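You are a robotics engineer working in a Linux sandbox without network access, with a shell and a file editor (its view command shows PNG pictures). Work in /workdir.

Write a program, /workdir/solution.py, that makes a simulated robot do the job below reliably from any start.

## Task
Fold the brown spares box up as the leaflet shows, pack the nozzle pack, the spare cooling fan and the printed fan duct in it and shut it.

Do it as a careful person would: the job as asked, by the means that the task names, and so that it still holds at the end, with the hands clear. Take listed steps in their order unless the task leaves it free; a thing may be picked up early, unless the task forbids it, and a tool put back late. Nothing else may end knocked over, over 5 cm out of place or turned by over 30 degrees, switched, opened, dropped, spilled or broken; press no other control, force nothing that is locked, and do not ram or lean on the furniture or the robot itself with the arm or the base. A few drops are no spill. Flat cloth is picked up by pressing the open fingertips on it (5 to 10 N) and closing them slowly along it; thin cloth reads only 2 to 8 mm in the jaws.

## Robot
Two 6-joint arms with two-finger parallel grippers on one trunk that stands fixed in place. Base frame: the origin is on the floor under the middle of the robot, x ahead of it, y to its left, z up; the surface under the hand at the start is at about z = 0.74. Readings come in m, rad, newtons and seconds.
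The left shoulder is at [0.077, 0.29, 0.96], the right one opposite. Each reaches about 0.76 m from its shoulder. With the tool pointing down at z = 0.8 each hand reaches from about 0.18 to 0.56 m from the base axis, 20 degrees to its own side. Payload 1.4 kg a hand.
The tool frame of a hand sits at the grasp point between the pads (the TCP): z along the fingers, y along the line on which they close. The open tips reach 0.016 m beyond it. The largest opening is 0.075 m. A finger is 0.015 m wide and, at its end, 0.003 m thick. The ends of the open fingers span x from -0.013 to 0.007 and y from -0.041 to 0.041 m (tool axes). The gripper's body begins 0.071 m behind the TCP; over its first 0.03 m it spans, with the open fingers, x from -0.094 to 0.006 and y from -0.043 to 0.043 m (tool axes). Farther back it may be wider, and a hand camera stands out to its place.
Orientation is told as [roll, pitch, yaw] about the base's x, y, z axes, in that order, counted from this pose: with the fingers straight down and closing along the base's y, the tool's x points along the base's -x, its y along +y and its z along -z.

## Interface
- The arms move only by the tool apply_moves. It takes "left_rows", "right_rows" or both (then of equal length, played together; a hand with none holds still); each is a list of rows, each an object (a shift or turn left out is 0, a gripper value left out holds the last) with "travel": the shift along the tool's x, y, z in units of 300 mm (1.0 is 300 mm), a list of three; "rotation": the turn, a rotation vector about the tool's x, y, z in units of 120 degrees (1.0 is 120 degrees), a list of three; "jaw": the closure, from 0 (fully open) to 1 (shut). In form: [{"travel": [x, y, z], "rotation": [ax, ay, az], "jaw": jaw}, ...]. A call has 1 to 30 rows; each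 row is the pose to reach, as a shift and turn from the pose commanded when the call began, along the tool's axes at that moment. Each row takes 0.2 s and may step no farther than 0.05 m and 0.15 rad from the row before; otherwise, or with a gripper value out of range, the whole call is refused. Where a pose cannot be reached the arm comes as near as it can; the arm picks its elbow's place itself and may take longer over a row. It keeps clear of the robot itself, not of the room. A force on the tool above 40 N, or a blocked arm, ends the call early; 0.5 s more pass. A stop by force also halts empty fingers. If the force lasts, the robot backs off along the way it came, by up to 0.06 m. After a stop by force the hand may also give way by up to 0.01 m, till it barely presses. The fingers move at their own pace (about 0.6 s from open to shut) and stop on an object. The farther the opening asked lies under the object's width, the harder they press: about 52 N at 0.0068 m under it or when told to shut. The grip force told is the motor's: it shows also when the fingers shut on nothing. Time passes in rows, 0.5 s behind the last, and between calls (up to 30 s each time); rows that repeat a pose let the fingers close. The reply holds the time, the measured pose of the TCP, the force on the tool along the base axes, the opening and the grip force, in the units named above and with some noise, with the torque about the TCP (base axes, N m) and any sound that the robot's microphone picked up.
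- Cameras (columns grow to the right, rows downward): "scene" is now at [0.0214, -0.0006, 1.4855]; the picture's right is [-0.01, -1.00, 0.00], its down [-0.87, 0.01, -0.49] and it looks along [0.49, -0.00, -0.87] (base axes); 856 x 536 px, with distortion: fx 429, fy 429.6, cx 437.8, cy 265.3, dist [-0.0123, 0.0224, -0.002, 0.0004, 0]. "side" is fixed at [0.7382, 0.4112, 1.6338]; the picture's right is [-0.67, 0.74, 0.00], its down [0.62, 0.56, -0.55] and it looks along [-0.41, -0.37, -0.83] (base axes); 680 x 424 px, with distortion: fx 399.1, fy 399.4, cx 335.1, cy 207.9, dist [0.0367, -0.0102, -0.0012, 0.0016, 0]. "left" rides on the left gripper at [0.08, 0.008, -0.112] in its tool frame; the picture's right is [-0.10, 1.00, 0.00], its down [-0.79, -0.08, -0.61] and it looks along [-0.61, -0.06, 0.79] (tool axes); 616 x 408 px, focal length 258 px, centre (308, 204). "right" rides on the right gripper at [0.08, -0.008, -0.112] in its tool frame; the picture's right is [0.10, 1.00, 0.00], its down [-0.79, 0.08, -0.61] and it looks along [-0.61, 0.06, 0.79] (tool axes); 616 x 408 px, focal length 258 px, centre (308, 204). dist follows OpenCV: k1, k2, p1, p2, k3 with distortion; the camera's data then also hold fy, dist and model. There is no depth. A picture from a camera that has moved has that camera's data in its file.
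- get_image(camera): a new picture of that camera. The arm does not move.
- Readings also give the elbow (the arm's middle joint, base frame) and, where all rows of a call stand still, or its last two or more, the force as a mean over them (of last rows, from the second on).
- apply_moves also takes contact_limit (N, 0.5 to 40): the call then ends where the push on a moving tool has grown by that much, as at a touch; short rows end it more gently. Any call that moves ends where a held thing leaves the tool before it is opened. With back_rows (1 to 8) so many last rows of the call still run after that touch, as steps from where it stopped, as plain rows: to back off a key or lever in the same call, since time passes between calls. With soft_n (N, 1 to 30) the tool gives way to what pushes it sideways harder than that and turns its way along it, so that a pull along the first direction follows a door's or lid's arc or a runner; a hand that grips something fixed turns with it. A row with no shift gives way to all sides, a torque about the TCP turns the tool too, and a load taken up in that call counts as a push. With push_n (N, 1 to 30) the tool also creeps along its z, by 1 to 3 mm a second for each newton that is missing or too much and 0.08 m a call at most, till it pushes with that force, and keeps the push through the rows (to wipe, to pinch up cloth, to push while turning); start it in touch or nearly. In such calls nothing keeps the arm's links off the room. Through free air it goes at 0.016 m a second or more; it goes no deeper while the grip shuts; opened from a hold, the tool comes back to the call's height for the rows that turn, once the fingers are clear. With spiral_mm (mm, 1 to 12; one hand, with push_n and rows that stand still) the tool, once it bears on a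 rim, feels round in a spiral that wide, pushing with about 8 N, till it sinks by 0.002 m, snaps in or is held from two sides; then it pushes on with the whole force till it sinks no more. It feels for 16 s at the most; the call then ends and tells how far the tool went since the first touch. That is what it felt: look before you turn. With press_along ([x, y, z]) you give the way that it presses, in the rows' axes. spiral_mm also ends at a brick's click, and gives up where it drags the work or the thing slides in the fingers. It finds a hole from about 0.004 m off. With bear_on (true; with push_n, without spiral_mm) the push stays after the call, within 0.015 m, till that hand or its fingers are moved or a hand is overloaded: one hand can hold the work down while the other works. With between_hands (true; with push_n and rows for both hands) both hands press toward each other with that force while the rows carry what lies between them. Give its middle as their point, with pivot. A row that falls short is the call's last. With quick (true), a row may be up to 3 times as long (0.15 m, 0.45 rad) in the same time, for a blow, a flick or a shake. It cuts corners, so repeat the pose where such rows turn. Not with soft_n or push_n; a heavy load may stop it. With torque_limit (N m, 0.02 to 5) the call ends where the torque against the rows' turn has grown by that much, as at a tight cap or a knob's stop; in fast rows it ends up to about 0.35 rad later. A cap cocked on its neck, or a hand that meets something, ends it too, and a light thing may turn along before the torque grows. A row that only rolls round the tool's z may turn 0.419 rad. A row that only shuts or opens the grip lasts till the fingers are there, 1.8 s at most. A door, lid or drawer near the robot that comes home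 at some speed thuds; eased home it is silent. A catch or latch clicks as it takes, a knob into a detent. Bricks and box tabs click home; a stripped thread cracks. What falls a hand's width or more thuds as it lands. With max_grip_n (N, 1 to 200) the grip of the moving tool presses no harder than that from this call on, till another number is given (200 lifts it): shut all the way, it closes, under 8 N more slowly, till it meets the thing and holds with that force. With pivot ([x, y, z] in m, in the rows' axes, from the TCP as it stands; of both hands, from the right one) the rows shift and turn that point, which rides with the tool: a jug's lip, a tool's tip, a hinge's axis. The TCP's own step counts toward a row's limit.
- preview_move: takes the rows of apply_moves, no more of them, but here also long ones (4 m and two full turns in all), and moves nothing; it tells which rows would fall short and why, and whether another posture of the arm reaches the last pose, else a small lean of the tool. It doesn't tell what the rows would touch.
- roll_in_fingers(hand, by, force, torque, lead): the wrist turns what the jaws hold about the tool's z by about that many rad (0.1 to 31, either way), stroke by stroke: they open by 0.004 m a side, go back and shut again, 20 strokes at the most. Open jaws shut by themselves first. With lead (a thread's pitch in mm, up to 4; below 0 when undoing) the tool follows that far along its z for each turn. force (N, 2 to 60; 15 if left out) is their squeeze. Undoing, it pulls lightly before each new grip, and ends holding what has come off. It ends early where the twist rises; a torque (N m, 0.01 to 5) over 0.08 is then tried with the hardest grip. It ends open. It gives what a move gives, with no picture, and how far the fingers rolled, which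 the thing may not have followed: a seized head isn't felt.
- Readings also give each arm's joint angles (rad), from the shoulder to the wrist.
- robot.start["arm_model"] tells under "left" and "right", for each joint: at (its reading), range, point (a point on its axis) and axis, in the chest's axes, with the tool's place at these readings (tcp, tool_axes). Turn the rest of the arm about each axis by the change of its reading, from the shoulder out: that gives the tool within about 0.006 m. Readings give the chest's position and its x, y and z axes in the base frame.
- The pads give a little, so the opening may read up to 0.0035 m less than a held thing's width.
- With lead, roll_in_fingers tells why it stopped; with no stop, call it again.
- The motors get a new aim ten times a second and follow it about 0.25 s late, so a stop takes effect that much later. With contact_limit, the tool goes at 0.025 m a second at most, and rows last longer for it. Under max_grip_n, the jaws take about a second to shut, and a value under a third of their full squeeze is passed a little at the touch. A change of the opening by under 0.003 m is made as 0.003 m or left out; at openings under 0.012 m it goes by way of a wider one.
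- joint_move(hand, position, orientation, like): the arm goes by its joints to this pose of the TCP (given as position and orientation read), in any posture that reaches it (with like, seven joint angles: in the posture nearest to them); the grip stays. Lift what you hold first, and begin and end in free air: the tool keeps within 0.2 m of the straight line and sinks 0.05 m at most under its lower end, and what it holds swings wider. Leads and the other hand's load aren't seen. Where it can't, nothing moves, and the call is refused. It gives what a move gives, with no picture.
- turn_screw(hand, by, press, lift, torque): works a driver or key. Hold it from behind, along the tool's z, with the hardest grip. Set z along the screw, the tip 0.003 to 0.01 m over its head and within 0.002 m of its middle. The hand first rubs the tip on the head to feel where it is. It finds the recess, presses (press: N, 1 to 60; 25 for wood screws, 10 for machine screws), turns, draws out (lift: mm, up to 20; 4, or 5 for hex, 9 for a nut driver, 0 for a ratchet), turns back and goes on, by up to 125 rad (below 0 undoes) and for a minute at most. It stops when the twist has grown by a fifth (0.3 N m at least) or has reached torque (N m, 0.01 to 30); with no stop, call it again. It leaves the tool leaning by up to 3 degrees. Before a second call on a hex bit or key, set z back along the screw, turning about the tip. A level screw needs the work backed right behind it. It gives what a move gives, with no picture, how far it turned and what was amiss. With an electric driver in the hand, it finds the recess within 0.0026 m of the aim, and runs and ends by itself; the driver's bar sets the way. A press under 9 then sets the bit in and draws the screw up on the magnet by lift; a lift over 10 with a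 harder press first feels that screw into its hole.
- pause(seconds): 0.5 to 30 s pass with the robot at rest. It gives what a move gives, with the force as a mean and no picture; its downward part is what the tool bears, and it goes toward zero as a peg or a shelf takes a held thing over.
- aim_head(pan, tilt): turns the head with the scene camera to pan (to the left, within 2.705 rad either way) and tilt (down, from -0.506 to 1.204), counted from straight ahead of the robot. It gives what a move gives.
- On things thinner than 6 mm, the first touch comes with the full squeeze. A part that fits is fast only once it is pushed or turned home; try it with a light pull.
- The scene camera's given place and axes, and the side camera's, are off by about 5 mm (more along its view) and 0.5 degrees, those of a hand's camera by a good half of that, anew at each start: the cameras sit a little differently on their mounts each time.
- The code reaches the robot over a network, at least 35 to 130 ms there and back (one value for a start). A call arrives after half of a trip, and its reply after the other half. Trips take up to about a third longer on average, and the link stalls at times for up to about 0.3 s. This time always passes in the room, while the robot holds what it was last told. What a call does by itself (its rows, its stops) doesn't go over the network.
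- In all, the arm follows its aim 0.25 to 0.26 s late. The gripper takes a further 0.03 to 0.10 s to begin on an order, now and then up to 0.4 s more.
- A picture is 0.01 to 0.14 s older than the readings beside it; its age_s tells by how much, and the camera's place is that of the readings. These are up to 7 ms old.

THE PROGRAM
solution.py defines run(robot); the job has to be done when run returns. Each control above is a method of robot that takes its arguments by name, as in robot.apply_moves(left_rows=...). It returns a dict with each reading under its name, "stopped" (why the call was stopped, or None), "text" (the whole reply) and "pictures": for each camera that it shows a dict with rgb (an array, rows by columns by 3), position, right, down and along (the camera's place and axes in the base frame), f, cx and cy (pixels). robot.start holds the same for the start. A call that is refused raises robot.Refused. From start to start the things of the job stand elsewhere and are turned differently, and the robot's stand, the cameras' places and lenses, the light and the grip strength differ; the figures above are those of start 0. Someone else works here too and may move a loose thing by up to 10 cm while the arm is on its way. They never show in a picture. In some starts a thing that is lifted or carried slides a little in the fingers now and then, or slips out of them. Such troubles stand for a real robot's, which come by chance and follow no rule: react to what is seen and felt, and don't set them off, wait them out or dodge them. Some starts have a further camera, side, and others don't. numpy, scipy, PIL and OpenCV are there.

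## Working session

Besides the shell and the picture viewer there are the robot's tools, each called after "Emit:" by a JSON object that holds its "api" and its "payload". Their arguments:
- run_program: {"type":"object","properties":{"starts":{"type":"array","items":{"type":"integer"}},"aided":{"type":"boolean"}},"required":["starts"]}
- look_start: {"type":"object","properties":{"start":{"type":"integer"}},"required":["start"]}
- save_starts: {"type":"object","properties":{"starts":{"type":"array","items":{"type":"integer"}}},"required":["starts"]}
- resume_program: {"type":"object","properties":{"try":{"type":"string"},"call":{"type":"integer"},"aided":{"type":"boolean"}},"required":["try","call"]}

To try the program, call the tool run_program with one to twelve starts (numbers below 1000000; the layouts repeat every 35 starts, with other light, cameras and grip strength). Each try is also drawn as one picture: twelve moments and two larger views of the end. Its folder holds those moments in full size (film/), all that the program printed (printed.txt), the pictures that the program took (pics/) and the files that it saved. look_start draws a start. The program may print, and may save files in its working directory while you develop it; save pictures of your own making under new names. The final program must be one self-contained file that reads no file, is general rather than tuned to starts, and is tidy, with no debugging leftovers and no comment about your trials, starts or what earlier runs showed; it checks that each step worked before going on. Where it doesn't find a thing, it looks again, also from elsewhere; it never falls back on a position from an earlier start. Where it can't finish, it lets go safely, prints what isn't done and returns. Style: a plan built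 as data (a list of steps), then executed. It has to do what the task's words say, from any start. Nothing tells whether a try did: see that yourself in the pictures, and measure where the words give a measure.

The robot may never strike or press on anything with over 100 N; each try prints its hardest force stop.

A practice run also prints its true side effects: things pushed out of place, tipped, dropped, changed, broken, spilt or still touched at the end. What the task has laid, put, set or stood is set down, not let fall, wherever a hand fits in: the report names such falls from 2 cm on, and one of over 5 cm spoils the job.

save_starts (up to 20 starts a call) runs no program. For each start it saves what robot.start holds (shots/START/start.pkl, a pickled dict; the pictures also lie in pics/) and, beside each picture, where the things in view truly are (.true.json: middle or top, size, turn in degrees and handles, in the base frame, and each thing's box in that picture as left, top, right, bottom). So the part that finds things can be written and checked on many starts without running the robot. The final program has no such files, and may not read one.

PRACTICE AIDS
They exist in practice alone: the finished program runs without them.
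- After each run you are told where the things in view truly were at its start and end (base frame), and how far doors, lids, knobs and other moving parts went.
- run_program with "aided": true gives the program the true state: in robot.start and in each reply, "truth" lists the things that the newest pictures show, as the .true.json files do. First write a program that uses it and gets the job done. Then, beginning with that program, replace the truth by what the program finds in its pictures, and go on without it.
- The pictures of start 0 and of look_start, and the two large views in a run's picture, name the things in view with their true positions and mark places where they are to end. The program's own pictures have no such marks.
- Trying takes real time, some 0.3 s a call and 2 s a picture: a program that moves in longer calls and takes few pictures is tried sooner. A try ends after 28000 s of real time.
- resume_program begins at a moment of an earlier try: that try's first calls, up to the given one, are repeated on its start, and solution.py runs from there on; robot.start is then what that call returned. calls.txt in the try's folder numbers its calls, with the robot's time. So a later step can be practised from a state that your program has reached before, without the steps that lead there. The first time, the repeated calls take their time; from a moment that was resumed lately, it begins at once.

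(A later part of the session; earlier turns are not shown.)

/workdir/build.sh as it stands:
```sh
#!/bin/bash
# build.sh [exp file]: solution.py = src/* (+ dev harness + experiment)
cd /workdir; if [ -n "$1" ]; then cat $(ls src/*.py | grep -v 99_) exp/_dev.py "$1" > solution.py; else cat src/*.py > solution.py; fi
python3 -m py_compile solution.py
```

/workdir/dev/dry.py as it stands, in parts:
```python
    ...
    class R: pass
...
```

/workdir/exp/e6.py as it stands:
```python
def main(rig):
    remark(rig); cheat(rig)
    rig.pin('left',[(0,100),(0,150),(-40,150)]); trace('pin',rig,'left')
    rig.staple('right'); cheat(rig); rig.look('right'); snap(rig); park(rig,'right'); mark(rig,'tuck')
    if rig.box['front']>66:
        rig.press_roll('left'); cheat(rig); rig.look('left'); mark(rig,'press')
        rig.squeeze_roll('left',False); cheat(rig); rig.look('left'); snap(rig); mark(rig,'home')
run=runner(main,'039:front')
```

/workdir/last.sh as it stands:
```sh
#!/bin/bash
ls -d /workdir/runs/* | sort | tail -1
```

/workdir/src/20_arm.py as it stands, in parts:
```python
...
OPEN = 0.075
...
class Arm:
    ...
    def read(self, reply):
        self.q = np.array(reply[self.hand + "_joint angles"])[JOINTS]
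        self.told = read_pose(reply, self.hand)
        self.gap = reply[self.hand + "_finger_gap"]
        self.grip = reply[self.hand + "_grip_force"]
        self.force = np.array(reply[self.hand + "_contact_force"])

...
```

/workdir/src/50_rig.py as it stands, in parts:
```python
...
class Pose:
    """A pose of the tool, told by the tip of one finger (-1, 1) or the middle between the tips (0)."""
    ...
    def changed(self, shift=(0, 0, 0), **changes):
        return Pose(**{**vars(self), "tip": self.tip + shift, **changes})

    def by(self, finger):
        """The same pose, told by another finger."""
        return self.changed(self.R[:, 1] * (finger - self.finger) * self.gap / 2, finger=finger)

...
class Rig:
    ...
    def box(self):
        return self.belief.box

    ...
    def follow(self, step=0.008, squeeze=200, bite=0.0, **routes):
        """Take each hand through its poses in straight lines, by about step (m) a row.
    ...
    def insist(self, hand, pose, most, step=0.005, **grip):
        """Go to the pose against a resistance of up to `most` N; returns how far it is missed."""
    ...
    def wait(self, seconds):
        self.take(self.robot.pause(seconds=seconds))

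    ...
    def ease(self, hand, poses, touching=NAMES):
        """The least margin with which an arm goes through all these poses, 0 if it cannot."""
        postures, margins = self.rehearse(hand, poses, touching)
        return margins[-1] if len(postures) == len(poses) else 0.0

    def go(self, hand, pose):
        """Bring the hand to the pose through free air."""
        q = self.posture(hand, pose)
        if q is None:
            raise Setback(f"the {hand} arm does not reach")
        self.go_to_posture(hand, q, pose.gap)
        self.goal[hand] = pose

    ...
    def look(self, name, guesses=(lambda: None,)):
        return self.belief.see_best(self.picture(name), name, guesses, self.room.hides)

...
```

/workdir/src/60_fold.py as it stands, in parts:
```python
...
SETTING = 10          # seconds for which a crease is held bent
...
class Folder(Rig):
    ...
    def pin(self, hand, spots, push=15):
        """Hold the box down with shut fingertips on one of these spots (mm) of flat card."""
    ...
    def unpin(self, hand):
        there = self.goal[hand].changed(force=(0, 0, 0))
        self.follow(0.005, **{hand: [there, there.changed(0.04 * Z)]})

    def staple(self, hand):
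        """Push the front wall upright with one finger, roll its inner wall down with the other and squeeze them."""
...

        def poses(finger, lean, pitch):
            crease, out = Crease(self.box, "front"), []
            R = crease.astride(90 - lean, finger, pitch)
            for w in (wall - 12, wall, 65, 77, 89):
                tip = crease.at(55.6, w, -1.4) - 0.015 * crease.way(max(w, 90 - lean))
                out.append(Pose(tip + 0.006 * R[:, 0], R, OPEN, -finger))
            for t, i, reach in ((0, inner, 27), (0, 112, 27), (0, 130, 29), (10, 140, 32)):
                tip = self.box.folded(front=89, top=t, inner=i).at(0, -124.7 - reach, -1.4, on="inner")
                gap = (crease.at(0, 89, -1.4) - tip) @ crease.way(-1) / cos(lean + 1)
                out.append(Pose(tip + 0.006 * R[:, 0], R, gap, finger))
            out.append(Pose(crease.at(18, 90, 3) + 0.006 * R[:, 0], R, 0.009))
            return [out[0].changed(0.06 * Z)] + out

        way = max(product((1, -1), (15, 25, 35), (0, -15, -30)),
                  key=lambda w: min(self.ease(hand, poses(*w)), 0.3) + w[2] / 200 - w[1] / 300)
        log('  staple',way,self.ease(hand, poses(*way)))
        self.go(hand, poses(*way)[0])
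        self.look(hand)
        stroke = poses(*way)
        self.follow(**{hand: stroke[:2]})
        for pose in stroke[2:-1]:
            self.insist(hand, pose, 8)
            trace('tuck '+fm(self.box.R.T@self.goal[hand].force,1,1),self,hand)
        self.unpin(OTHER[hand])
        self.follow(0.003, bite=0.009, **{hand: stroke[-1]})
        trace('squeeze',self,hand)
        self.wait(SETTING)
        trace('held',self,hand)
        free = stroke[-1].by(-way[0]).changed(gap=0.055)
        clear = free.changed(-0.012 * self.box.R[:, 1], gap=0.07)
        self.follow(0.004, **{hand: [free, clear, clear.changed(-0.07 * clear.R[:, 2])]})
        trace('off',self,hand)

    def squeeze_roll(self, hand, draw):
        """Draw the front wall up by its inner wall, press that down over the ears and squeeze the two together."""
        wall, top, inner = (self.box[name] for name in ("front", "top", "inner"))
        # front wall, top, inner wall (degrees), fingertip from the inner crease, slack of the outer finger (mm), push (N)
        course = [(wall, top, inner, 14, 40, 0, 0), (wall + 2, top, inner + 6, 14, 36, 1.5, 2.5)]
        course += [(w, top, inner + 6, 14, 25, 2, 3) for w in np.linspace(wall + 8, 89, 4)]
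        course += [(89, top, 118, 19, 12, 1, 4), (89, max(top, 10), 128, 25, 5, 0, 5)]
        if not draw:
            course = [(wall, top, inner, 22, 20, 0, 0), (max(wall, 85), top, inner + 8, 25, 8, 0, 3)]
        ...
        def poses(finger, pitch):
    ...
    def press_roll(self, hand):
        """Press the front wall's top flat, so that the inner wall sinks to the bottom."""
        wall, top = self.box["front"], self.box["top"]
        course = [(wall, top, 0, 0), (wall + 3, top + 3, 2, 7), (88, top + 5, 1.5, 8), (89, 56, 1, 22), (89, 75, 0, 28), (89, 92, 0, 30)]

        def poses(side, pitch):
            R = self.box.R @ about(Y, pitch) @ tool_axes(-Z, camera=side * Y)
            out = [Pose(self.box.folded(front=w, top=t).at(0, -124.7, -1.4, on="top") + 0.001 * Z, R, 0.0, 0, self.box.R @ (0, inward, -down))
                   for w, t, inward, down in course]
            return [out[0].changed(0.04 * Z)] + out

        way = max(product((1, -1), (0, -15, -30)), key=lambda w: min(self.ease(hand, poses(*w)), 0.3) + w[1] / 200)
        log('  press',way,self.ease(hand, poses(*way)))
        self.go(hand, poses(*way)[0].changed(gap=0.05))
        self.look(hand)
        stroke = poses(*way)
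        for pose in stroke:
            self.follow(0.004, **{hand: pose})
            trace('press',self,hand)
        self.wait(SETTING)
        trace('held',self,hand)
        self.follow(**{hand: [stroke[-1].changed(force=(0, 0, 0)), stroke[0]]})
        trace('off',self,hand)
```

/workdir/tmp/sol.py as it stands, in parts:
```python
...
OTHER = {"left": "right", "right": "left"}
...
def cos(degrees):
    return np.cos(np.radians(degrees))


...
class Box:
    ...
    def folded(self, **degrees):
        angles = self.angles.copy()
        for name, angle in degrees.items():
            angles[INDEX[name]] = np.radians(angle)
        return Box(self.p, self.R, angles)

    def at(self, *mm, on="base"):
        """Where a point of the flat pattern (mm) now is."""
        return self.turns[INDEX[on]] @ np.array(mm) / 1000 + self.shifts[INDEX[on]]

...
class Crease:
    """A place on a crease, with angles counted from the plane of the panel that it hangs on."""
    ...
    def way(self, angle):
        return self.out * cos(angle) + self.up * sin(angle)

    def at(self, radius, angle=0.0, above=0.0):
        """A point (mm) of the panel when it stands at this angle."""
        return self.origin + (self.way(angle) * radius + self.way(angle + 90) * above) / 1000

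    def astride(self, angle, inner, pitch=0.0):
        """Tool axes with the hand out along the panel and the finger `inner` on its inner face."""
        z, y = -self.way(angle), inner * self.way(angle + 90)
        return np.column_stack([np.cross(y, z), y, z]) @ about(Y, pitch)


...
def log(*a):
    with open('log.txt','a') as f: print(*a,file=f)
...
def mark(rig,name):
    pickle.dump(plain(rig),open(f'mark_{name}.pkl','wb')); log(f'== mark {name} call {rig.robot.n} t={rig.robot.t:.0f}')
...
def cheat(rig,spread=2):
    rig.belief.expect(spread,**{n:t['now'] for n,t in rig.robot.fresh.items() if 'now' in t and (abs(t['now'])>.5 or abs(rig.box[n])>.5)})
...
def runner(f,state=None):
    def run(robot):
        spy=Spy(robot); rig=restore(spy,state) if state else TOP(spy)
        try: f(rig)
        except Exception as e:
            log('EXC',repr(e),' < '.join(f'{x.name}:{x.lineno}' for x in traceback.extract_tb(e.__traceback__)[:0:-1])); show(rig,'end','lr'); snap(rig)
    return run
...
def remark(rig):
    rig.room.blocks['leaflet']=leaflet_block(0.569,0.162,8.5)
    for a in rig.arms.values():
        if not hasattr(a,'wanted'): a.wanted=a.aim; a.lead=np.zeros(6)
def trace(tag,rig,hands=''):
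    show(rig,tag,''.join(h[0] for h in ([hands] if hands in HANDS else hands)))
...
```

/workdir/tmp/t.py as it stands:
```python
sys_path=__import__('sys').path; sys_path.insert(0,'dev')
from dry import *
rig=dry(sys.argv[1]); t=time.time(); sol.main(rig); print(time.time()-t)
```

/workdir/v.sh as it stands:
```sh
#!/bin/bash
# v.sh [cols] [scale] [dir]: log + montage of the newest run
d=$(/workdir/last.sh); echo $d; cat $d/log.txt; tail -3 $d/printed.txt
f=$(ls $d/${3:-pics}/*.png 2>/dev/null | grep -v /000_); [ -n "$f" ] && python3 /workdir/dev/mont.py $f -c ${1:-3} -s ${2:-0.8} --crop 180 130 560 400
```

View /workdir/runs/040_start0/film.png

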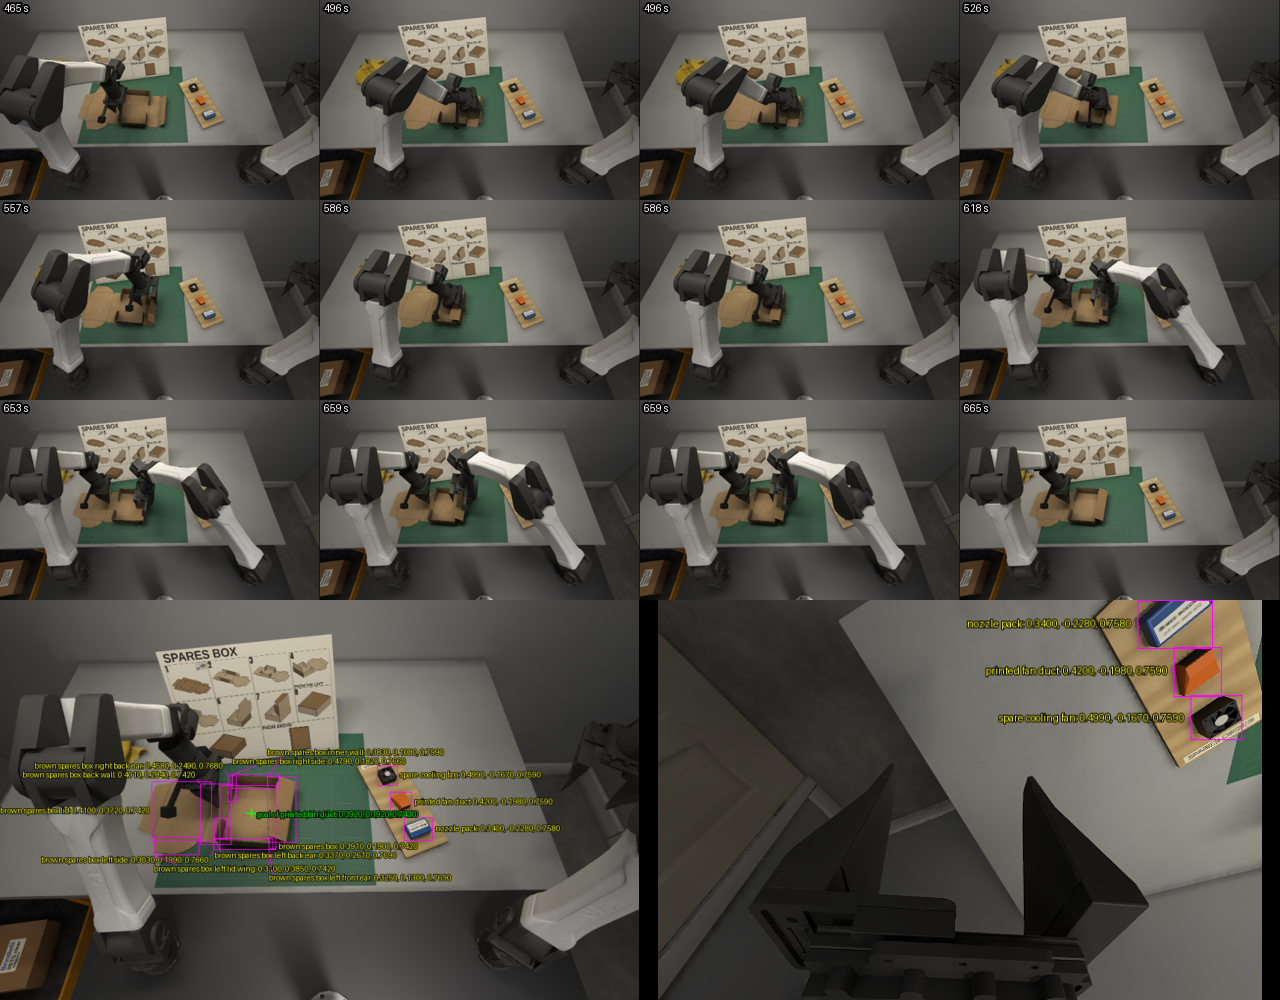

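```bash
cd /workdir && python3 - <<'E'
s=open('src/60_fold.py').read()
s=s.replace('''                tip = crease.at(55.6, w, -1.4) - 0.015 * crease.way(max(w, 90 - lean))
                out.append(Pose(tip + 0.006 * R[:, 0], R, OPEN, -finger))
            for t, i, reach in ((0, inner, 27), (0, 112, 27), (0, 130, 29), (10, 140, 32)):''','''                tip = crease.at(55.6, w, -1.4) - np.interp(w, (53, 89), (0.015, 0.007)) * crease.way(max(w, 90 - lean))
                out.append(Pose(tip + 0.006 * R[:, 0], R, OPEN, -finger))
            out.append(out[-1].changed(gap=0.031))
            for t, i, reach in ((0, 112, 28), (0, 130, 30), (10, 140, 33)):''')
s=s.replace("product((1, -1), (15, 25, 35), (0, -15, -30))","product((1, -1), (22, 35), (0, -15, -30))")
s=s.replace("self.insist(hand, pose, 8)","self.insist(hand, pose, 8, squeeze=12)")
open('src/60_fold.py','w').write(s)
E
./build.sh exp/e6.py && python3 tmp/t.py 039:front | cut -c1-200
```

```text
  pin ((0, 100), 0, 15, 0) 0.6600447213020073
  staple (1, 22, 0) 0.47501805808646175
0.534644603729248
```

Emit:
{"api": "resume_program", "payload": {"try": "039_start0", "call": 188, "aided": true}}

```text
start 0: the program ran to its end; ended at 668 s after 36 calls; force stops 0; side effects: none; picture: runs/041_start0/film.png
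truly, at the start (base frame, m): brown spares box middle [0.389, 0.134, 0.741], turned -5.0 degrees; nozzle pack middle [0.34, -0.228, 0.758], turned 111.0 degrees; brown spares box inside top [0.389, 0.136, 0.743], turned -5.0 degrees; spare cooling fan middle [0.499, -0.167, 0.759], turned 111.0 degrees; printed fan duct middle [0.42, -0.198, 0.759], turned 111.0 degrees; spares order board middle [0.424, -0.196, 0.744], turned 111.0 degrees; brown spares box left side middle [0.278, 0.144, 0.741], turned to -0.0 degrees (shut 90.0, open 0.0); brown spares box left front ear middle [0.27, 0.049, 0.741], turned to -0.0 degrees (shut 90.0, open 0.0); brown spares box left back ear middle [0.286, 0.237, 0.741], turned to 0.0 degrees (shut 90.0, open 0.0); brown spares box front wall middle [0.381, 0.041, 0.741], turned to -0.0 degrees (shut 90.0, open 0.0); brown spares box back wall middle [0.397, 0.228, 0.741], turned to -0.0 degrees (shut 90.0, open 0.0); brown spares box inner wall middle [0.376, -0.014, 0.741], turned to 0.0 degrees (shut 90.0, open 0.0); brown spares box wall top middle [0.379, 0.013, 0.741], turned to -0.0 degrees (shut 90.0, open 0.0); brown spares box left lid wing middle [0.305, 0.327, 0.741], turned to 0.0 degrees (shut 90.0, open 0.0); brown spares box right side middle [0.5, 0.125, 0.741], turned to -0.0 degrees (shut 90.0, open 0.0); brown spares box lid middle [0.404, 0.316, 0.741], turned to -0.0 degrees (shut 90.0, open 0.0)
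truly, at the end (base frame, m): brown spares box middle [0.39, 0.187, 0.742], turned -6.0 degrees; nozzle pack middle [0.34, -0.228, 0.758], turned 111.0 degrees; brown spares box inside top [0.39, 0.189, 0.743], turned -6.0 degrees; spare cooling fan middle [0.499, -0.167, 0.759], turned 111.0 degrees; printed fan duct middle [0.42, -0.198, 0.759], turned 111.0 degrees; brown spares box back wall middle [0.399, 0.281, 0.742], turned to -0.0 degrees (shut 90.0, open 0.0); brown spares box right back ear middle [0.457, 0.246, 0.768], turned to 90.8 degrees (shut 90.0, open 0.0); brown spares box left back ear middle [0.335, 0.258, 0.769], turned to 91.0 degrees (shut 90.0, open 0.0); brown spares box lid middle [0.407, 0.369, 0.742], turned to 0.0 degrees (shut 90.0, open 0.0); brown spares box right side middle [0.478, 0.179, 0.766], turned to 86.0 degrees (shut 90.0, open 0.0); brown spares box left side middle [0.301, 0.196, 0.766], turned to 83.8 degrees (shut 90.0, open 0.0); brown spares box right lid wing middle [0.508, 0.362, 0.742], turned to 0.1 degrees (shut 90.0, open 0.0); brown spares box left lid wing middle [0.308, 0.381, 0.742], turned to 0.2 degrees (shut 90.0, open 0.0); brown spares box right front ear middle [0.442, 0.116, 0.768], turned to 88.8 degrees (shut 90.0, open 0.0); brown spares box left front ear middle [0.324, 0.127, 0.769], turned to 89.0 degrees (shut 90.0, open 0.0); brown spares box inner wall middle [0.382, 0.105, 0.8], turned to 93.3 degrees (shut 90.0, open 0.0)
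truly, parts that move: brown spares box left side turns from 90 (shut) to 0 (open) degrees: -0 at the start, -0 to 91 on the way, 83.8 at the end; brown spares box left front ear turns from 90 (shut) to 0 (open) degrees: -0 at the start, -0 to 92.7 on the way, 89 at the end; brown spares box left back ear turns from 90 (shut) to 0 (open) degrees: 0 at the start, 0 to 91 on the way, 91 at the end; brown spares box front wall turns from 90 (shut) to 0 (open) degrees: -0 at the start, -0 to 85.1 on the way, 52.7 at the end; brown spares box back wall turns from 90 (shut) to 0 (open) degrees: -0 at the start, -0.7 to 4.8 on the way, -0 at the end; brown spares box inner wall turns from 90 (shut) to 0 (open) degrees: 0 at the start, 0 to 126.3 on the way, 93.3 at the end; brown spares box wall top turns from 90 (shut) to 0 (open) degrees: -0 at the start, -6.3 to 1.5 on the way, -0.6 at the end; brown spares box left lid wing turns from 90 (shut) to 0 (open) degrees: 0 at the start, 0 to 0.2 on the way, 0.2 at the end
```

```bash
cd /workdir && ./v.sh | cut -c1-220 | tail -80
```

```text
/workdir/runs/041_start0
  pin ((0, 100), 0, 15, 0) 0.6600447213020073
190 pin l:-3,101,1 e -3,1,-0 dR -0,0,0 F 0,0,17 g0/36 | box 2,-0,-0 y-0 t0 bearL=91 bearR=91 sideL=83 sideR=84 fearL=93 fearR=89
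  staple (1, 22, 0) 0.47501805808646175
    look 192 right 278/298 -2.1,-0.6,-1.6 
194 tuck 0.0,0.0,0.0 r:-5,-99,29 e 1,-0,-1 dR 0,-0,0 F -2,-2,0 g75/0 | box 3,-1,1 y-1 t0 inner=93 front=53
197 tuck -0.2,0.6,0.1 r:-6,-89,39 e 0,-0,0 dR 0,-0,0 F -1,-2,0 g75/0 | box 3,-1,3 y-1 t2 back=2 front=62
200 tuck -0.4,1.6,-0.4 r:-6,-81,44 e 0,-0,0 dR -0,-0,-0 F -2,-4,1 g75/0 | box 3,-1,4 y-1 t3 front=73
202 tuck -0.6,2.0,-0.3 r:-6,-71,50 e 0,0,2 dR 0,-0,0 F -6,-9,-1 g75/0 | box 3,0,6 y-1 t5 back=5 front=85
206 tuck -1.2,4.6,0.2 r:-6,-79,47 e -0,-7,-2 dR 0,-0,0 F 2,-2,-0 g49/9 | box 3,0,5 y-1 t4 inner=100 top=-2 front=75
210 tuck -0.6,4.2,-2.5 r:-7,-42,51 e -1,2,5 dR -1,-0,0 F 1,-2,6 g46/12 | box 3,-1,-0 y-1 t0 inner=110 back=-0 front=71
214 tuck 0.2,3.8,-5.7 r:-7,-39,41 e -1,7,3 dR -0,0,0 F -0,-1,6 g43/10 | box 3,-1,-0 y-1 t0 inner=118 top=1 sideL=90 sideR=90
217 tuck 1.0,2.3,-7.6 r:-7,-38,41 e -1,13,13 dR 1,-0,0 F 0,-0,11 g43/9 | box 3,-1,-0 y-1 t0 
219 squeeze r:-7,-60,32 e -1,6,14 dR 2,0,0 F -2,-1,1 g42/48 | box 3,-1,2 y-1 t1 inner=126 top=-6 front=73 fearL=89
220 held r:-6,-60,32 e -0,6,14 dR 2,-0,0 F 0,0,1 g42/46 | box 3,-1,5 y-1 t3 front=75
221 off r:-8,-110,77 e -2,-1,-4 dR -0,-0,1 F 2,1,-1 g70/0 | box 4,17,1 y-1 t0 inner=93 top=-1 front=53 sideR=86 sideL=84
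    look 222 right 92/387 0.2,-1.0,-0.2 sideL=88/84
== mark tuck call 224 t=668
```

```bash
cd /workdir && python3 - <<'E'
s=open('src/60_fold.py').read()
a=s.index("        def poses(finger, lean, pitch):\n            crease, out = Crease(self.box, \"front\"), []")
b=s.index("        log('  staple'")
s=s[:a]+'''        def poses(finger, lean, pitch):
            crease, out = Crease(self.box, "front"), []
            for w in (wall - 10, wall, 65, 77, 89):
                tilt, over = np.interp(w, (53, 89), (38, 28)), np.interp(w, (53, 89), (0.008, 0.012))
                R, tip = crease.astride(90 - tilt, finger, pitch), crease.at(55.6, w, -1.4) - over * crease.way(max(w, 90 - tilt))
                out.append(Pose(tip + 0.006 * R[:, 0], R, 0.034, -finger))
            for t, i, reach, tilt in ((0, 112, 29, 28), (0, 130, 31, (28 + lean) / 2), (10, 140, 33, lean)):
                tip = self.box.folded(front=89, top=t, inner=i).at(0, -124.7 - reach, -1.4, on="inner")
                R, gap = crease.astride(90 - tilt, finger, pitch), (crease.at(0, 89, -1.4) - tip) @ crease.way(-1) / cos(tilt + 1)
                out.append(Pose(tip + 0.006 * R[:, 0], R, gap, finger))
            out.append(Pose(crease.at(18, 90, 3) + 0.006 * R[:, 0], R, 0.009))
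            return [out[0].changed(0.06 * Z)] + out

        way = max(product((1, -1), (0, 10, 20, 28), (0, -15, -30)),
                  key=lambda w: min(self.ease(hand, poses(*w)), 0.3) + w[2] / 200 - w[1] / 300)
'''+s[b:]
s=s.replace("self.insist(hand, pose, 8, squeeze=12)","self.insist(hand, pose, 8, 0.002)")
s=s.replace("""        self.go(hand, poses(*way)[0])
        self.look(hand)
        stroke = poses(*way)
        self.follow(**{hand: stroke[:2]})""","""        self.go(hand, poses(*way)[0].changed(gap=0.05))
        self.look(hand)
        stroke = poses(*way)
        self.follow(**{hand: stroke[:2]})""")
open('src/60_fold.py','w').write(s)
E
./build.sh exp/e6.py && python3 tmp/t.py 039:front | cut -c1-200
```

```text
  pin ((0, 100), 0, 15, 0) 0.6600447213020073
  staple (1, 10, 0) 0.3802057462605809
0.6466665267944336
```

Emit:
{"api": "resume_program", "payload": {"try": "039_start0", "call": 188, "aided": true}}

```text
start 0: the program ran to its end; ended at 670 s after 33 calls; force stops 0; side effects: none; picture: runs/042_start0/film.png
truly, at the start (base frame, m): brown spares box middle [0.389, 0.134, 0.741], turned -5.0 degrees; nozzle pack middle [0.34, -0.228, 0.758], turned 111.0 degrees; brown spares box inside top [0.389, 0.136, 0.743], turned -5.0 degrees; spare cooling fan middle [0.499, -0.167, 0.759], turned 111.0 degrees; printed fan duct middle [0.42, -0.198, 0.759], turned 111.0 degrees; spares order board middle [0.424, -0.196, 0.744], turned 111.0 degrees; brown spares box left side middle [0.278, 0.144, 0.741], turned to -0.0 degrees (shut 90.0, open 0.0); brown spares box left front ear middle [0.27, 0.049, 0.741], turned to -0.0 degrees (shut 90.0, open 0.0); brown spares box left back ear middle [0.286, 0.237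, 0.741], turned to 0.0 degrees (shut 90.0, open 0.0); brown spares box front wall middle [0.381, 0.041, 0.741], turned to -0.0 degrees (shut 90.0, open 0.0); brown spares box back wall middle [0.397, 0.228, 0.741], turned to -0.0 degrees (shut 90.0, open 0.0); brown spares box inner wall middle [0.376, -0.014, 0.741], turned to 0.0 degrees (shut 90.0, open 0.0); brown spares box wall top middle [0.379, 0.013, 0.741], turned to -0.0 degrees (shut 90.0, open 0.0); brown spares box left lid wing middle [0.305, 0.327, 0.741], turned to 0.0 degrees (shut 90.0, open 0.0); brown spares box right side middle [0.5, 0.125, 0.741], turned to -0.0 degrees (shut 90.0, open 0.0); brown spares box lid middle [0.404, 0.316, 0.741], turned to -0.0 degrees (shut 90.0, open 0.0)
truly, at the end (base frame, m): brown spares box middle [0.392, 0.188, 0.742], turned -6.0 degrees; nozzle pack middle [0.34, -0.228, 0.758], turned 111.0 degrees; brown spares box inside top [0.392, 0.189, 0.743], turned -6.0 degrees; spare cooling fan middle [0.499, -0.167, 0.759], turned 111.0 degrees; printed fan duct middle [0.42, -0.198, 0.759], turned 111.0 degrees; brown spares box back wall middle [0.401, 0.281, 0.742], turned to -0.0 degrees (shut 90.0, open 0.0); brown spares box left back ear middle [0.338, 0.258, 0.768], turned to 90.9 degrees (shut 90.0, open 0.0); brown spares box right back ear middle [0.458, 0.247, 0.768], turned to 90.8 degrees (shut 90.0, open 0.0); brown spares box lid middle [0.409, 0.369, 0.742], turned to 0.0 degrees (shut 90.0, open 0.0); brown spares box left side middle [0.304, 0.196, 0.766], turned to 86.6 degrees (shut 90.0, open 0.0); brown spares box right side middle [0.479, 0.179, 0.766], turned to 86.6 degrees (shut 90.0, open 0.0); brown spares box left lid wing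 middle [0.31, 0.382, 0.742], turned to 0.5 degrees (shut 90.0, open 0.0); brown spares box right lid wing middle [0.509, 0.362, 0.742], turned to 0.6 degrees (shut 90.0, open 0.0); brown spares box inner wall middle [0.384, 0.113, 0.791], turned to 89.3 degrees (shut 90.0, open 0.0); brown spares box left front ear middle [0.327, 0.126, 0.768], turned to 86.7 degrees (shut 90.0, open 0.0); brown spares box right front ear middle [0.444, 0.115, 0.768], turned to 86.9 degrees (shut 90.0, open 0.0)
truly, parts that move: brown spares box left side turns from 90 (shut) to 0 (open) degrees: -0 at the start, -0 to 87.8 on the way, 86.6 at the end; brown spares box left front ear turns from 90 (shut) to 0 (open) degrees: -0 at the start, -0 to 92.7 on the way, 86.7 at the end; brown spares box left back ear turns from 90 (shut) to 0 (open) degrees: 0 at the start, 0 to 91 on the way, 90.9 at the end; brown spares box front wall turns from 90 (shut) to 0 (open) degrees: -0 at the start, -0 to 90.6 on the way, 53.8 at the end; brown spares box back wall turns from 90 (shut) to 0 (open) degrees: -0 at the start, -1.1 to 0.5 on the way, -0 at the end; brown spares box inner wall turns from 90 (shut) to 0 (open) degrees: 0 at the start, 0 to 129.5 on the way, 89.3 at the end; brown spares box wall top turns from 90 (shut) to 0 (open) degrees: -0 at the start, -0 to 56.5 on the way, 28.2 at the end; brown spares box left lid wing turns from 90 (shut) to 0 (open) degrees: 0 at the start, 0 to 0.5 on the way, 0.5 at the end
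```

```bash
cd /workdir && ./v.sh | cut -c1-220 | tail -80
```

```text
/workdir/runs/042_start0
  pin ((0, 100), 0, 15, 0) 0.6600447213020073
190 pin l:-3,101,1 e -3,1,-0 dR -0,0,0 F 0,0,17 g0/36 | box 2,-0,-0 y-0 t0 bearL=91 bearR=91 sideL=83 sideR=84 fearL=93 fearR=89
  staple (1, 10, 0) 0.3802057462605809
    look 192 right 260/314 -1.7,-0.1,-0.3 
196 tuck 0.0,0.3,-0.7 r:-5,-98,37 e 1,1,0 dR 0,-0,0 F 1,-1,2 g34/0 | box 2,-0,-0 y-1 t0 inner=104 top=2 front=54
199 tuck -0.3,1.0,-0.6 r:-4,-90,41 e 2,-0,-1 dR -0,-1,0 F -2,-3,1 g34/1 | box 2,-0,1 y-1 t0 inner=100 front=64
201 tuck -0.4,1.3,-0.5 r:-5,-81,44 e 1,-1,1 dR -0,-0,0 F 3,2,-1 g34/1 | box 2,-0,1 y-1 t0 inner=96 front=74
203 tuck -0.4,2.0,-0.9 r:-6,-71,44 e -0,-0,0 dR 0,-0,0 F -2,-6,1 g34/1 | box 2,-0,1 y-1 t0 inner=93 front=88
207 tuck 0.0,2.9,-2.9 r:-6,-42,47 e -0,1,0 dR 0,-0,0 F -1,-0,5 g32/1 | box 2,-0,-0 y-1 t0 inner=110 front=90
211 tuck 0.6,3.4,-4.4 r:-7,-45,38 e -1,0,1 dR 0,0,0 F -3,-4,6 g27/4 | box 2,-0,-0 y-1 t0 top=7 inner=121 fearL=90
214 tuck 1.1,3.8,-7.0 r:-8,-50,34 e -2,1,6 dR 0,0,0 F -3,-5,10 g22/9 | box 2,-0,-0 y-1 t0 top=15 inner=127 sideL=86 sideR=86
216 squeeze r:1,-60,29 e 7,6,11 dR 2,-2,0 F -7,-7,3 g10/51 | box 8,9,14 y0 t11 top=46
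217 held r:-3,-62,30 e 3,4,12 dR 1,-1,1 F -1,-2,1 g8/47 | box 5,8,15 y0 t11 top=56 inner=122 sideL=88 sideR=88
218 off r:-9,-93,83 e -3,2,-3 dR 0,-0,0 F 0,1,-0 g69/0 | box 5,18,1 y-1 t0 inner=89 top=28 front=54 fearL=87 fearR=87
    look 219 right 158/399 -1.9,-8.2,-0.8 bearR=86/91
== mark tuck call 221 t=670
```

```bash
cd /workdir && python3 - <<'E'
s=open('src/60_fold.py').read()
a=s.index("        self.unpin(OTHER[hand])\n")
b=s.index("        free = stroke[-1].by(-way[0]).changed(gap=0.055)")
s=s[:a]+'''        self.follow(0.003, 30, 0.009, **{hand: stroke[-1].changed(force=self.box.R @ (0, 2, -6))})
        trace('squeeze',self,hand)
        self.wait(SETTING)
        trace('held',self,hand)
        mark(self,'held'); self.extra={'way':way}
        self.seat(hand, *way)
'''+s[b:]
s=s.replace('''    def squeeze_roll(''','''    def seat(self, hand, finger, lean, pitch):
        crease = Crease(self.box, "front")

        def pose(tilt, top, inward, down):
            R, tip = crease.astride(90 - tilt, finger, pitch), crease.at(22, 90, -1.4)
            ridge = self.box.folded(front=90, top=top).at(0, -124.7, 0, on="top")
            gap = (ridge - tip) @ crease.way(180 - tilt) + 0.0014
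            force = self.box.R @ (0, inward, -down)
            return Pose(tip + 0.006 * R[:, 0], R, gap, -finger, force, np.cross(ridge - tip, -down * Z))

        for row in ((20, 50, 3, 3), (35, 50, 3, 3), (52, 50, 3, 3), (52, 70, 3, 10), (52, 90, 3, 18), (52, 90, 3, 26)):
            self.follow(0.002, **{hand: pose(*row)})
            trace('lean %d %d %d %d' % row,self,hand)
        self.wait(SETTING)
        trace('held',self,hand)
        mark(self,'ridge')
        for row in ((42, 90, 4, 26), (32, 90, 5, 26), (22, 90, 6, 26), (12, 90, 6, 26), (max(lean - 10, 0), 90, 4, 26)):
            self.follow(0.002, 25, 0.004, **{hand: pose(*row)})
            trace('roll %d %d %d %d' % row,self,hand)
        self.follow(0.004, 25, 0.004, **{hand: pose(lean, 90, 2, 0)})

    def squeeze_roll(''')
open('src/60_fold.py','w').write(s)
E
cat > exp/e6.py <<'E'
def main(rig):
    remark(rig); cheat(rig)
    rig.pin('left',[(0,100),(0,150),(-40,150)]); trace('pin',rig,'left')
    rig.staple('right'); cheat(rig); rig.look('right'); mark(rig,'tuck')
run=runner(main,'039:front')
E
./build.sh exp/e6.py && python3 tmp/t.py 039:front | cut -c1-200
```

```text
  pin ((0, 100), 0, 15, 0) 0.6600447213020073
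  staple (1, 10, 0) 0.3802057462605809
0.6508595943450928
```

Emit:
{"api": "resume_program", "payload": {"try": "039_start0", "call": 188, "aided": true}}

```text
start 0: the program ran to its end; ended at 659 s after 31 calls; force stops 1, the hardest at 40 N; side effects: spares box front is still touched; spares box inner is still touched; spares box back is still touched; picture: runs/043_start0/film.png
truly, at the start (base frame, m): brown spares box middle [0.389, 0.134, 0.741], turned -5.0 degrees; nozzle pack middle [0.34, -0.228, 0.758], turned 111.0 degrees; brown spares box inside top [0.389, 0.136, 0.743], turned -5.0 degrees; spare cooling fan middle [0.499, -0.167, 0.759], turned 111.0 degrees; printed fan duct middle [0.42, -0.198, 0.759], turned 111.0 degrees; spares order board middle [0.424, -0.196, 0.744], turned 111.0 degrees; brown spares box left side middle [0.278, 0.144, 0.741], turned to -0.0 degrees (shut 90.0, open 0.0); brown spares box left front ear middle [0.27, 0.049, 0.741], turned to -0.0 degrees (shut 90.0, open 0.0); brown spares box left back ear middle [0.286, 0.237, 0.741], turned to 0.0 degrees (shut 90.0, open 0.0); brown spares box front wall middle [0.381, 0.041, 0.741], turned to -0.0 degrees (shut 90.0, open 0.0); brown spares box back wall middle [0.397, 0.228, 0.741], turned to -0.0 degrees (shut 90.0, open 0.0); brown spares box inner wall middle [0.376, -0.014, 0.741], turned to 0.0 degrees (shut 90.0, open 0.0); brown spares box wall top middle [0.379, 0.013, 0.741], turned to -0.0 degrees (shut 90.0, open 0.0); brown spares box left lid wing middle [0.305, 0.327, 0.741], turned to 0.0 degrees (shut 90.0, open 0.0); brown spares box right side middle [0.5, 0.125, 0.741], turned to -0.0 degrees (shut 90.0,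 open 0.0); brown spares box lid middle [0.404, 0.316, 0.741], turned to -0.0 degrees (shut 90.0, open 0.0)
truly, at the end (base frame, m): brown spares box middle [0.387, 0.173, 0.743], turned -5.0 degrees; nozzle pack middle [0.34, -0.228, 0.758], turned 111.0 degrees; brown spares box inside top [0.387, 0.175, 0.745], turned -5.0 degrees; spare cooling fan middle [0.499, -0.167, 0.759], turned 111.0 degrees; printed fan duct middle [0.42, -0.198, 0.759], turned 111.0 degrees; brown spares box front wall middle [0.38, 0.103, 0.768], turned to 87.4 degrees (shut 90.0, open 0.0); brown spares box wall top middle [0.38, 0.103, 0.796], turned to 23.3 degrees (shut 90.0, open 0.0); brown spares box inner wall middle [0.382, 0.12, 0.78], turned to 120.2 degrees (shut 90.0, open 0.0); brown spares box back wall middle [0.396, 0.266, 0.743], turned to -0.8 degrees (shut 90.0, open 0.0); brown spares box left front ear middle [0.323, 0.113, 0.768], turned to 89.4 degrees (shut 90.0, open 0.0); brown spares box right front ear middle [0.438, 0.102, 0.768], turned to 89.4 degrees (shut 90.0, open 0.0); brown spares box right back ear middle [0.452, 0.232, 0.768], turned to 90.8 degrees (shut 90.0, open 0.0); brown spares box left back ear middle [0.334, 0.244, 0.768], turned to 91.0 degrees (shut 90.0, open 0.0); brown spares box lid middle [0.404, 0.354, 0.742], turned to 0.3 degrees (shut 90.0, open 0.0); brown spares box left side middle [0.301, 0.181, 0.768], turned to 89.1 degrees (shut 90.0, open 0.0); brown spares box right side middle [0.474, 0.165, 0.768], turned to 89.1 degrees (shut 90.0, open 0.0)
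truly, parts that move: brown spares box left side turns from 90 (shut) to 0 (open) degrees: -0 at the start, -0 to 89.1 on the way, 89.1 at the end; brown spares box left front ear turns from 90 (shut) to 0 (open) degrees: -0 at the start, -0 to 92.7 on the way, 89.4 at the end; brown spares box left back ear turns from 90 (shut) to 0 (open) degrees: 0 at the start, 0 to 91 on the way, 91 at the end; brown spares box front wall turns from 90 (shut) to 0 (open) degrees: -0 at the start, -0 to 90.5 on the way, 87.4 at the end; brown spares box back wall turns from 90 (shut) to 0 (open) degrees: -0 at the start, -3 to 0.3 on the way, -0.8 at the end; brown spares box inner wall turns from 90 (shut) to 0 (open) degrees: 0 at the start, 0 to 127.9 on the way, 120.2 at the end; brown spares box wall top turns from 90 (shut) to 0 (open) degrees: -0 at the start, -0 to 41.7 on the way, 23.3 at the end; brown spares box left lid wing turns from 90 (shut) to 0 (open) degrees: 0 at the start, 0 to 0 on the way, 0 at the end
```

```bash
cd /workdir && ./v.sh | cut -c1-220 | tail -n +10
```

```text
205 tuck -0.0,2.0,-1.1 r:-7,-42,47 e -1,0,0 dR -0,-0,0 F -3,-5,2 g33/1 | box -1,1,1 y-0 t0 inner=112 fearL=89
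209 tuck 0.8,2.4,-3.2 r:-7,-44,40 e -1,1,3 dR 1,0,0 F 1,-1,4 g26/2 | box -1,1,-0 y-0 t0 top=4 inner=122 front=90
213 tuck 1.7,2.6,-7.4 r:-10,-46,36 e -4,5,8 dR 1,0,1 F -5,-5,10 g22/8 | box -1,1,-0 y-0 t0 top=11 inner=128 sideL=86 sideR=86
214 squeeze r:-9,-58,34 e -3,8,16 dR 2,-0,1 F -1,-5,10 g18/29 | box -1,1,-0 y-0 t0 top=19
215 held r:-8,-62,33 e -2,5,15 dR 1,-0,0 F -2,-2,7 g11/29 | box -1,1,-0 y-0 t0 top=42 inner=125 sideL=88 sideR=88
== mark held call 215 t=652
216 lean 20 50 3 3 r:-7,-68,16 e -1,3,-6 dR -1,-1,-0 F 4,3,1 g17/42 | box -1,1,1 y-0 t1 top=40 back=-3 lid=2
217 lean 35 50 3 3 r:-8,-69,14 e -2,2,-8 dR -1,-1,-0 F 3,3,-0 g26/8 | box -1,1,-0 y-0 t0 top=23 back=-0 lid=0
    >> 218 stops so far: 1, the hardest at 40 N stopped in row 4 (left hand): the force on the tool passed its limit at 40 N (the readings are from after the stop); the commanded pose is now the measured one
EXC Setback('a move ended early: stopped in row 4 (left hand): the force on the tool passed its limit at 40 N (the readings are from after the stop); the commanded pose is now the measured one') play:860 < follow:903 < s
218 end l:-5,97,6 e -3,-5,5 dR -1,1,0 F 2,1,0 g0/0 | r:-6,-56,29 e 0,0,0 dR 0,0,0 F 0,1,-1 g32/3 | box -1,3,2 y1 t0 front=86 inner=113
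```

```bash
cd /workdir && tail -8 runs/043_start0/calls.txt | cut -c1-400; ls runs/043_start0/film runs/043_start0/pics
```

```text
212 639.6 s apply_moves
213 640.4 s apply_moves
214 641.8 s apply_moves
215 652.4 s pause
216 654.7 s apply_moves
217 657.4 s apply_moves
218 658.8 s apply_moves
219 658.9 s get_image
runs/043_start0/film:
00_597s.png
01_597s.png
02_629s.png
03_629s.png
04_629s.png
05_629s.png
06_659s.png
07_659s.png
08_659s.png
09_659s.png
10_659s.png
11_659s.png

runs/043_start0/pics:
239_right.json
239_right.png
267_scene.json
267_scene.png
```

View /workdir/runs/043_start0/film.png

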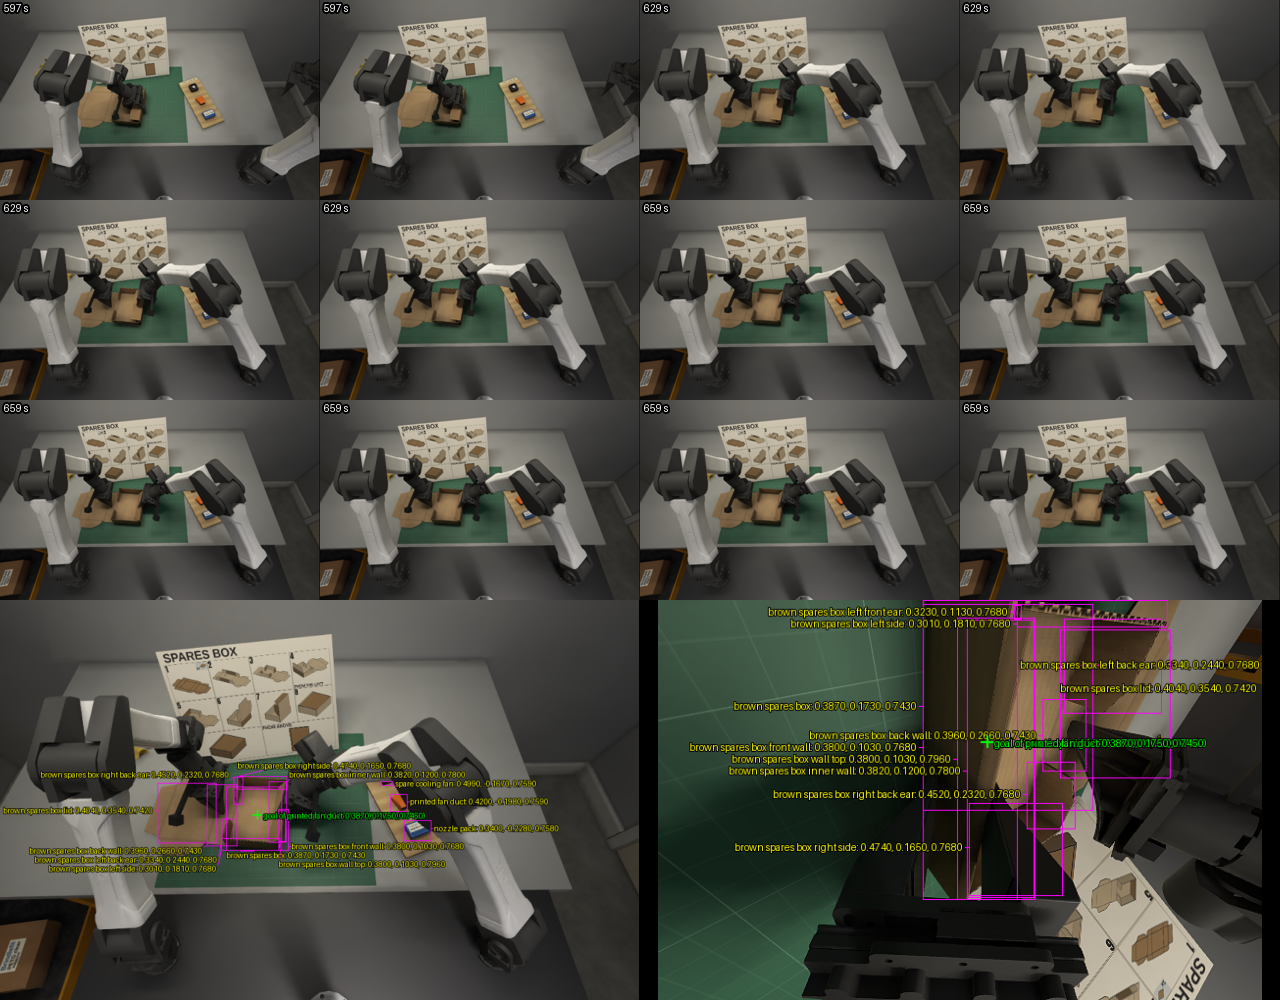

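```bash
cd /workdir
sed -i "s/trace('lean %d %d %d %d' % row,self,hand)/trace('lean %d %d %d %d' % row,self,'lr')/" src/60_fold.py && sed -i 's/^    show(rig,tag,.*$/    show(rig,tag,hands if hands=="lr" else hands[:1])/' exp/_dev.py
cat > exp/e7.py <<'E'
def main(rig):
    remark(rig); cheat(rig)
    rig.follow(left=rig.goal['left'].changed(force=-9*Z))
    rig.seat('right',1,10,0)
    free = rig.goal['right'].changed(gap=0.055,force=(0,0,0),torque=(0,0,0)); clear = free.changed(-0.012 * rig.box.R[:, 1], gap=0.07)
    rig.follow(0.004, right=[free, clear, clear.changed(-0.07 * clear.R[:, 2])]); trace('off',rig,'right'); rig.look('right')
run=runner(main,'043:held')
E
./build.sh exp/e7.py && python3 tmp/t.py 043:held | cut -c1-200
```

```text
0.08193755149841309
```

Emit:
{"api": "resume_program", "payload": {"try": "043_start0", "call": 215, "aided": true}}

```text
start 0: the program ran to its end; ended at 694 s after 16 calls; force stops 0; side effects: spares box back is still touched; picture: runs/044_start0/film.png
truly, at the start (base frame, m): brown spares box middle [0.389, 0.134, 0.741], turned -5.0 degrees; nozzle pack middle [0.34, -0.228, 0.758], turned 111.0 degrees; brown spares box inside top [0.389, 0.136, 0.743], turned -5.0 degrees; spare cooling fan middle [0.499, -0.167, 0.759], turned 111.0 degrees; printed fan duct middle [0.42, -0.198, 0.759], turned 111.0 degrees; spares order board middle [0.424, -0.196, 0.744], turned 111.0 degrees; brown spares box left side middle [0.278, 0.144, 0.741], turned to -0.0 degrees (shut 90.0, open 0.0); brown spares box left front ear middle [0.27, 0.049, 0.741], turned to -0.0 degrees (shut 90.0, open 0.0); brown spares box left back ear middle [0.286, 0.237, 0.741], turned to 0.0 degrees (shut 90.0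, open 0.0); brown spares box front wall middle [0.381, 0.041, 0.741], turned to -0.0 degrees (shut 90.0, open 0.0); brown spares box back wall middle [0.397, 0.228, 0.741], turned to -0.0 degrees (shut 90.0, open 0.0); brown spares box inner wall middle [0.376, -0.014, 0.741], turned to 0.0 degrees (shut 90.0, open 0.0); brown spares box wall top middle [0.379, 0.013, 0.741], turned to -0.0 degrees (shut 90.0, open 0.0); brown spares box left lid wing middle [0.305, 0.327, 0.741], turned to 0.0 degrees (shut 90.0, open 0.0); brown spares box right side middle [0.5, 0.125, 0.741], turned to -0.0 degrees (shut 90.0, open 0.0); brown spares box lid middle [0.404, 0.316, 0.741], turned to -0.0 degrees (shut 90.0, open 0.0)
truly, at the end (base frame, m): brown spares box middle [0.388, 0.169, 0.742], turned -7.0 degrees; nozzle pack middle [0.34, -0.228, 0.758], turned 111.0 degrees; brown spares box inside top [0.388, 0.171, 0.743], turned -7.0 degrees; spare cooling fan middle [0.499, -0.167, 0.759], turned 111.0 degrees; printed fan duct middle [0.42, -0.198, 0.759], turned 111.0 degrees; brown spares box back wall middle [0.399, 0.263, 0.742], turned to -0.0 degrees (shut 90.0, open 0.0); brown spares box inner wall middle [0.379, 0.094, 0.792], turned to 88.7 degrees (shut 90.0, open 0.0); brown spares box right back ear middle [0.456, 0.227, 0.768], turned to 90.8 degrees (shut 90.0, open 0.0); brown spares box left back ear middle [0.334, 0.241, 0.768], turned to 91.0 degrees (shut 90.0, open 0.0); brown spares box lid middle [0.409, 0.351, 0.742], turned to 0.1 degrees (shut 90.0, open 0.0); brown spares box wall top middle [0.377, 0.071, 0.784], turned to 27.0 degrees (shut 90.0, open 0.0); brown spares box front wall middle [0.378, 0.086, 0.761], turned to 53.0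 degrees (shut 90.0, open 0.0); brown spares box left front ear middle [0.321, 0.109, 0.768], turned to 85.9 degrees (shut 90.0, open 0.0); brown spares box right front ear middle [0.439, 0.096, 0.768], turned to 86.6 degrees (shut 90.0, open 0.0); brown spares box right lid wing middle [0.509, 0.342, 0.742], turned to 0.1 degrees (shut 90.0, open 0.0); brown spares box left lid wing middle [0.309, 0.365, 0.742], turned to 0.0 degrees (shut 90.0, open 0.0)
truly, parts that move: brown spares box left side turns from 90 (shut) to 0 (open) degrees: -0 at the start, -0 to 89.9 on the way, 89.9 at the end; brown spares box left front ear turns from 90 (shut) to 0 (open) degrees: -0 at the start, -0 to 92.7 on the way, 85.9 at the end; brown spares box left back ear turns from 90 (shut) to 0 (open) degrees: 0 at the start, 0 to 91 on the way, 91 at the end; brown spares box front wall turns from 90 (shut) to 0 (open) degrees: -0 at the start, -0 to 90.6 on the way, 53 at the end; brown spares box back wall turns from 90 (shut) to 0 (open) degrees: -0 at the start, -6.8 to 0.3 on the way, -0 at the end; brown spares box inner wall turns from 90 (shut) to 0 (open) degrees: 0 at the start, 0 to 129.7 on the way, 88.7 at the end; brown spares box wall top turns from 90 (shut) to 0 (open) degrees: -0 at the start, -0 to 58.2 on the way, 27 at the end; brown spares box left lid wing turns from 90 (shut) to 0 (open) degrees: 0 at the start, 0 to 0 on the way, 0 at the end
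```

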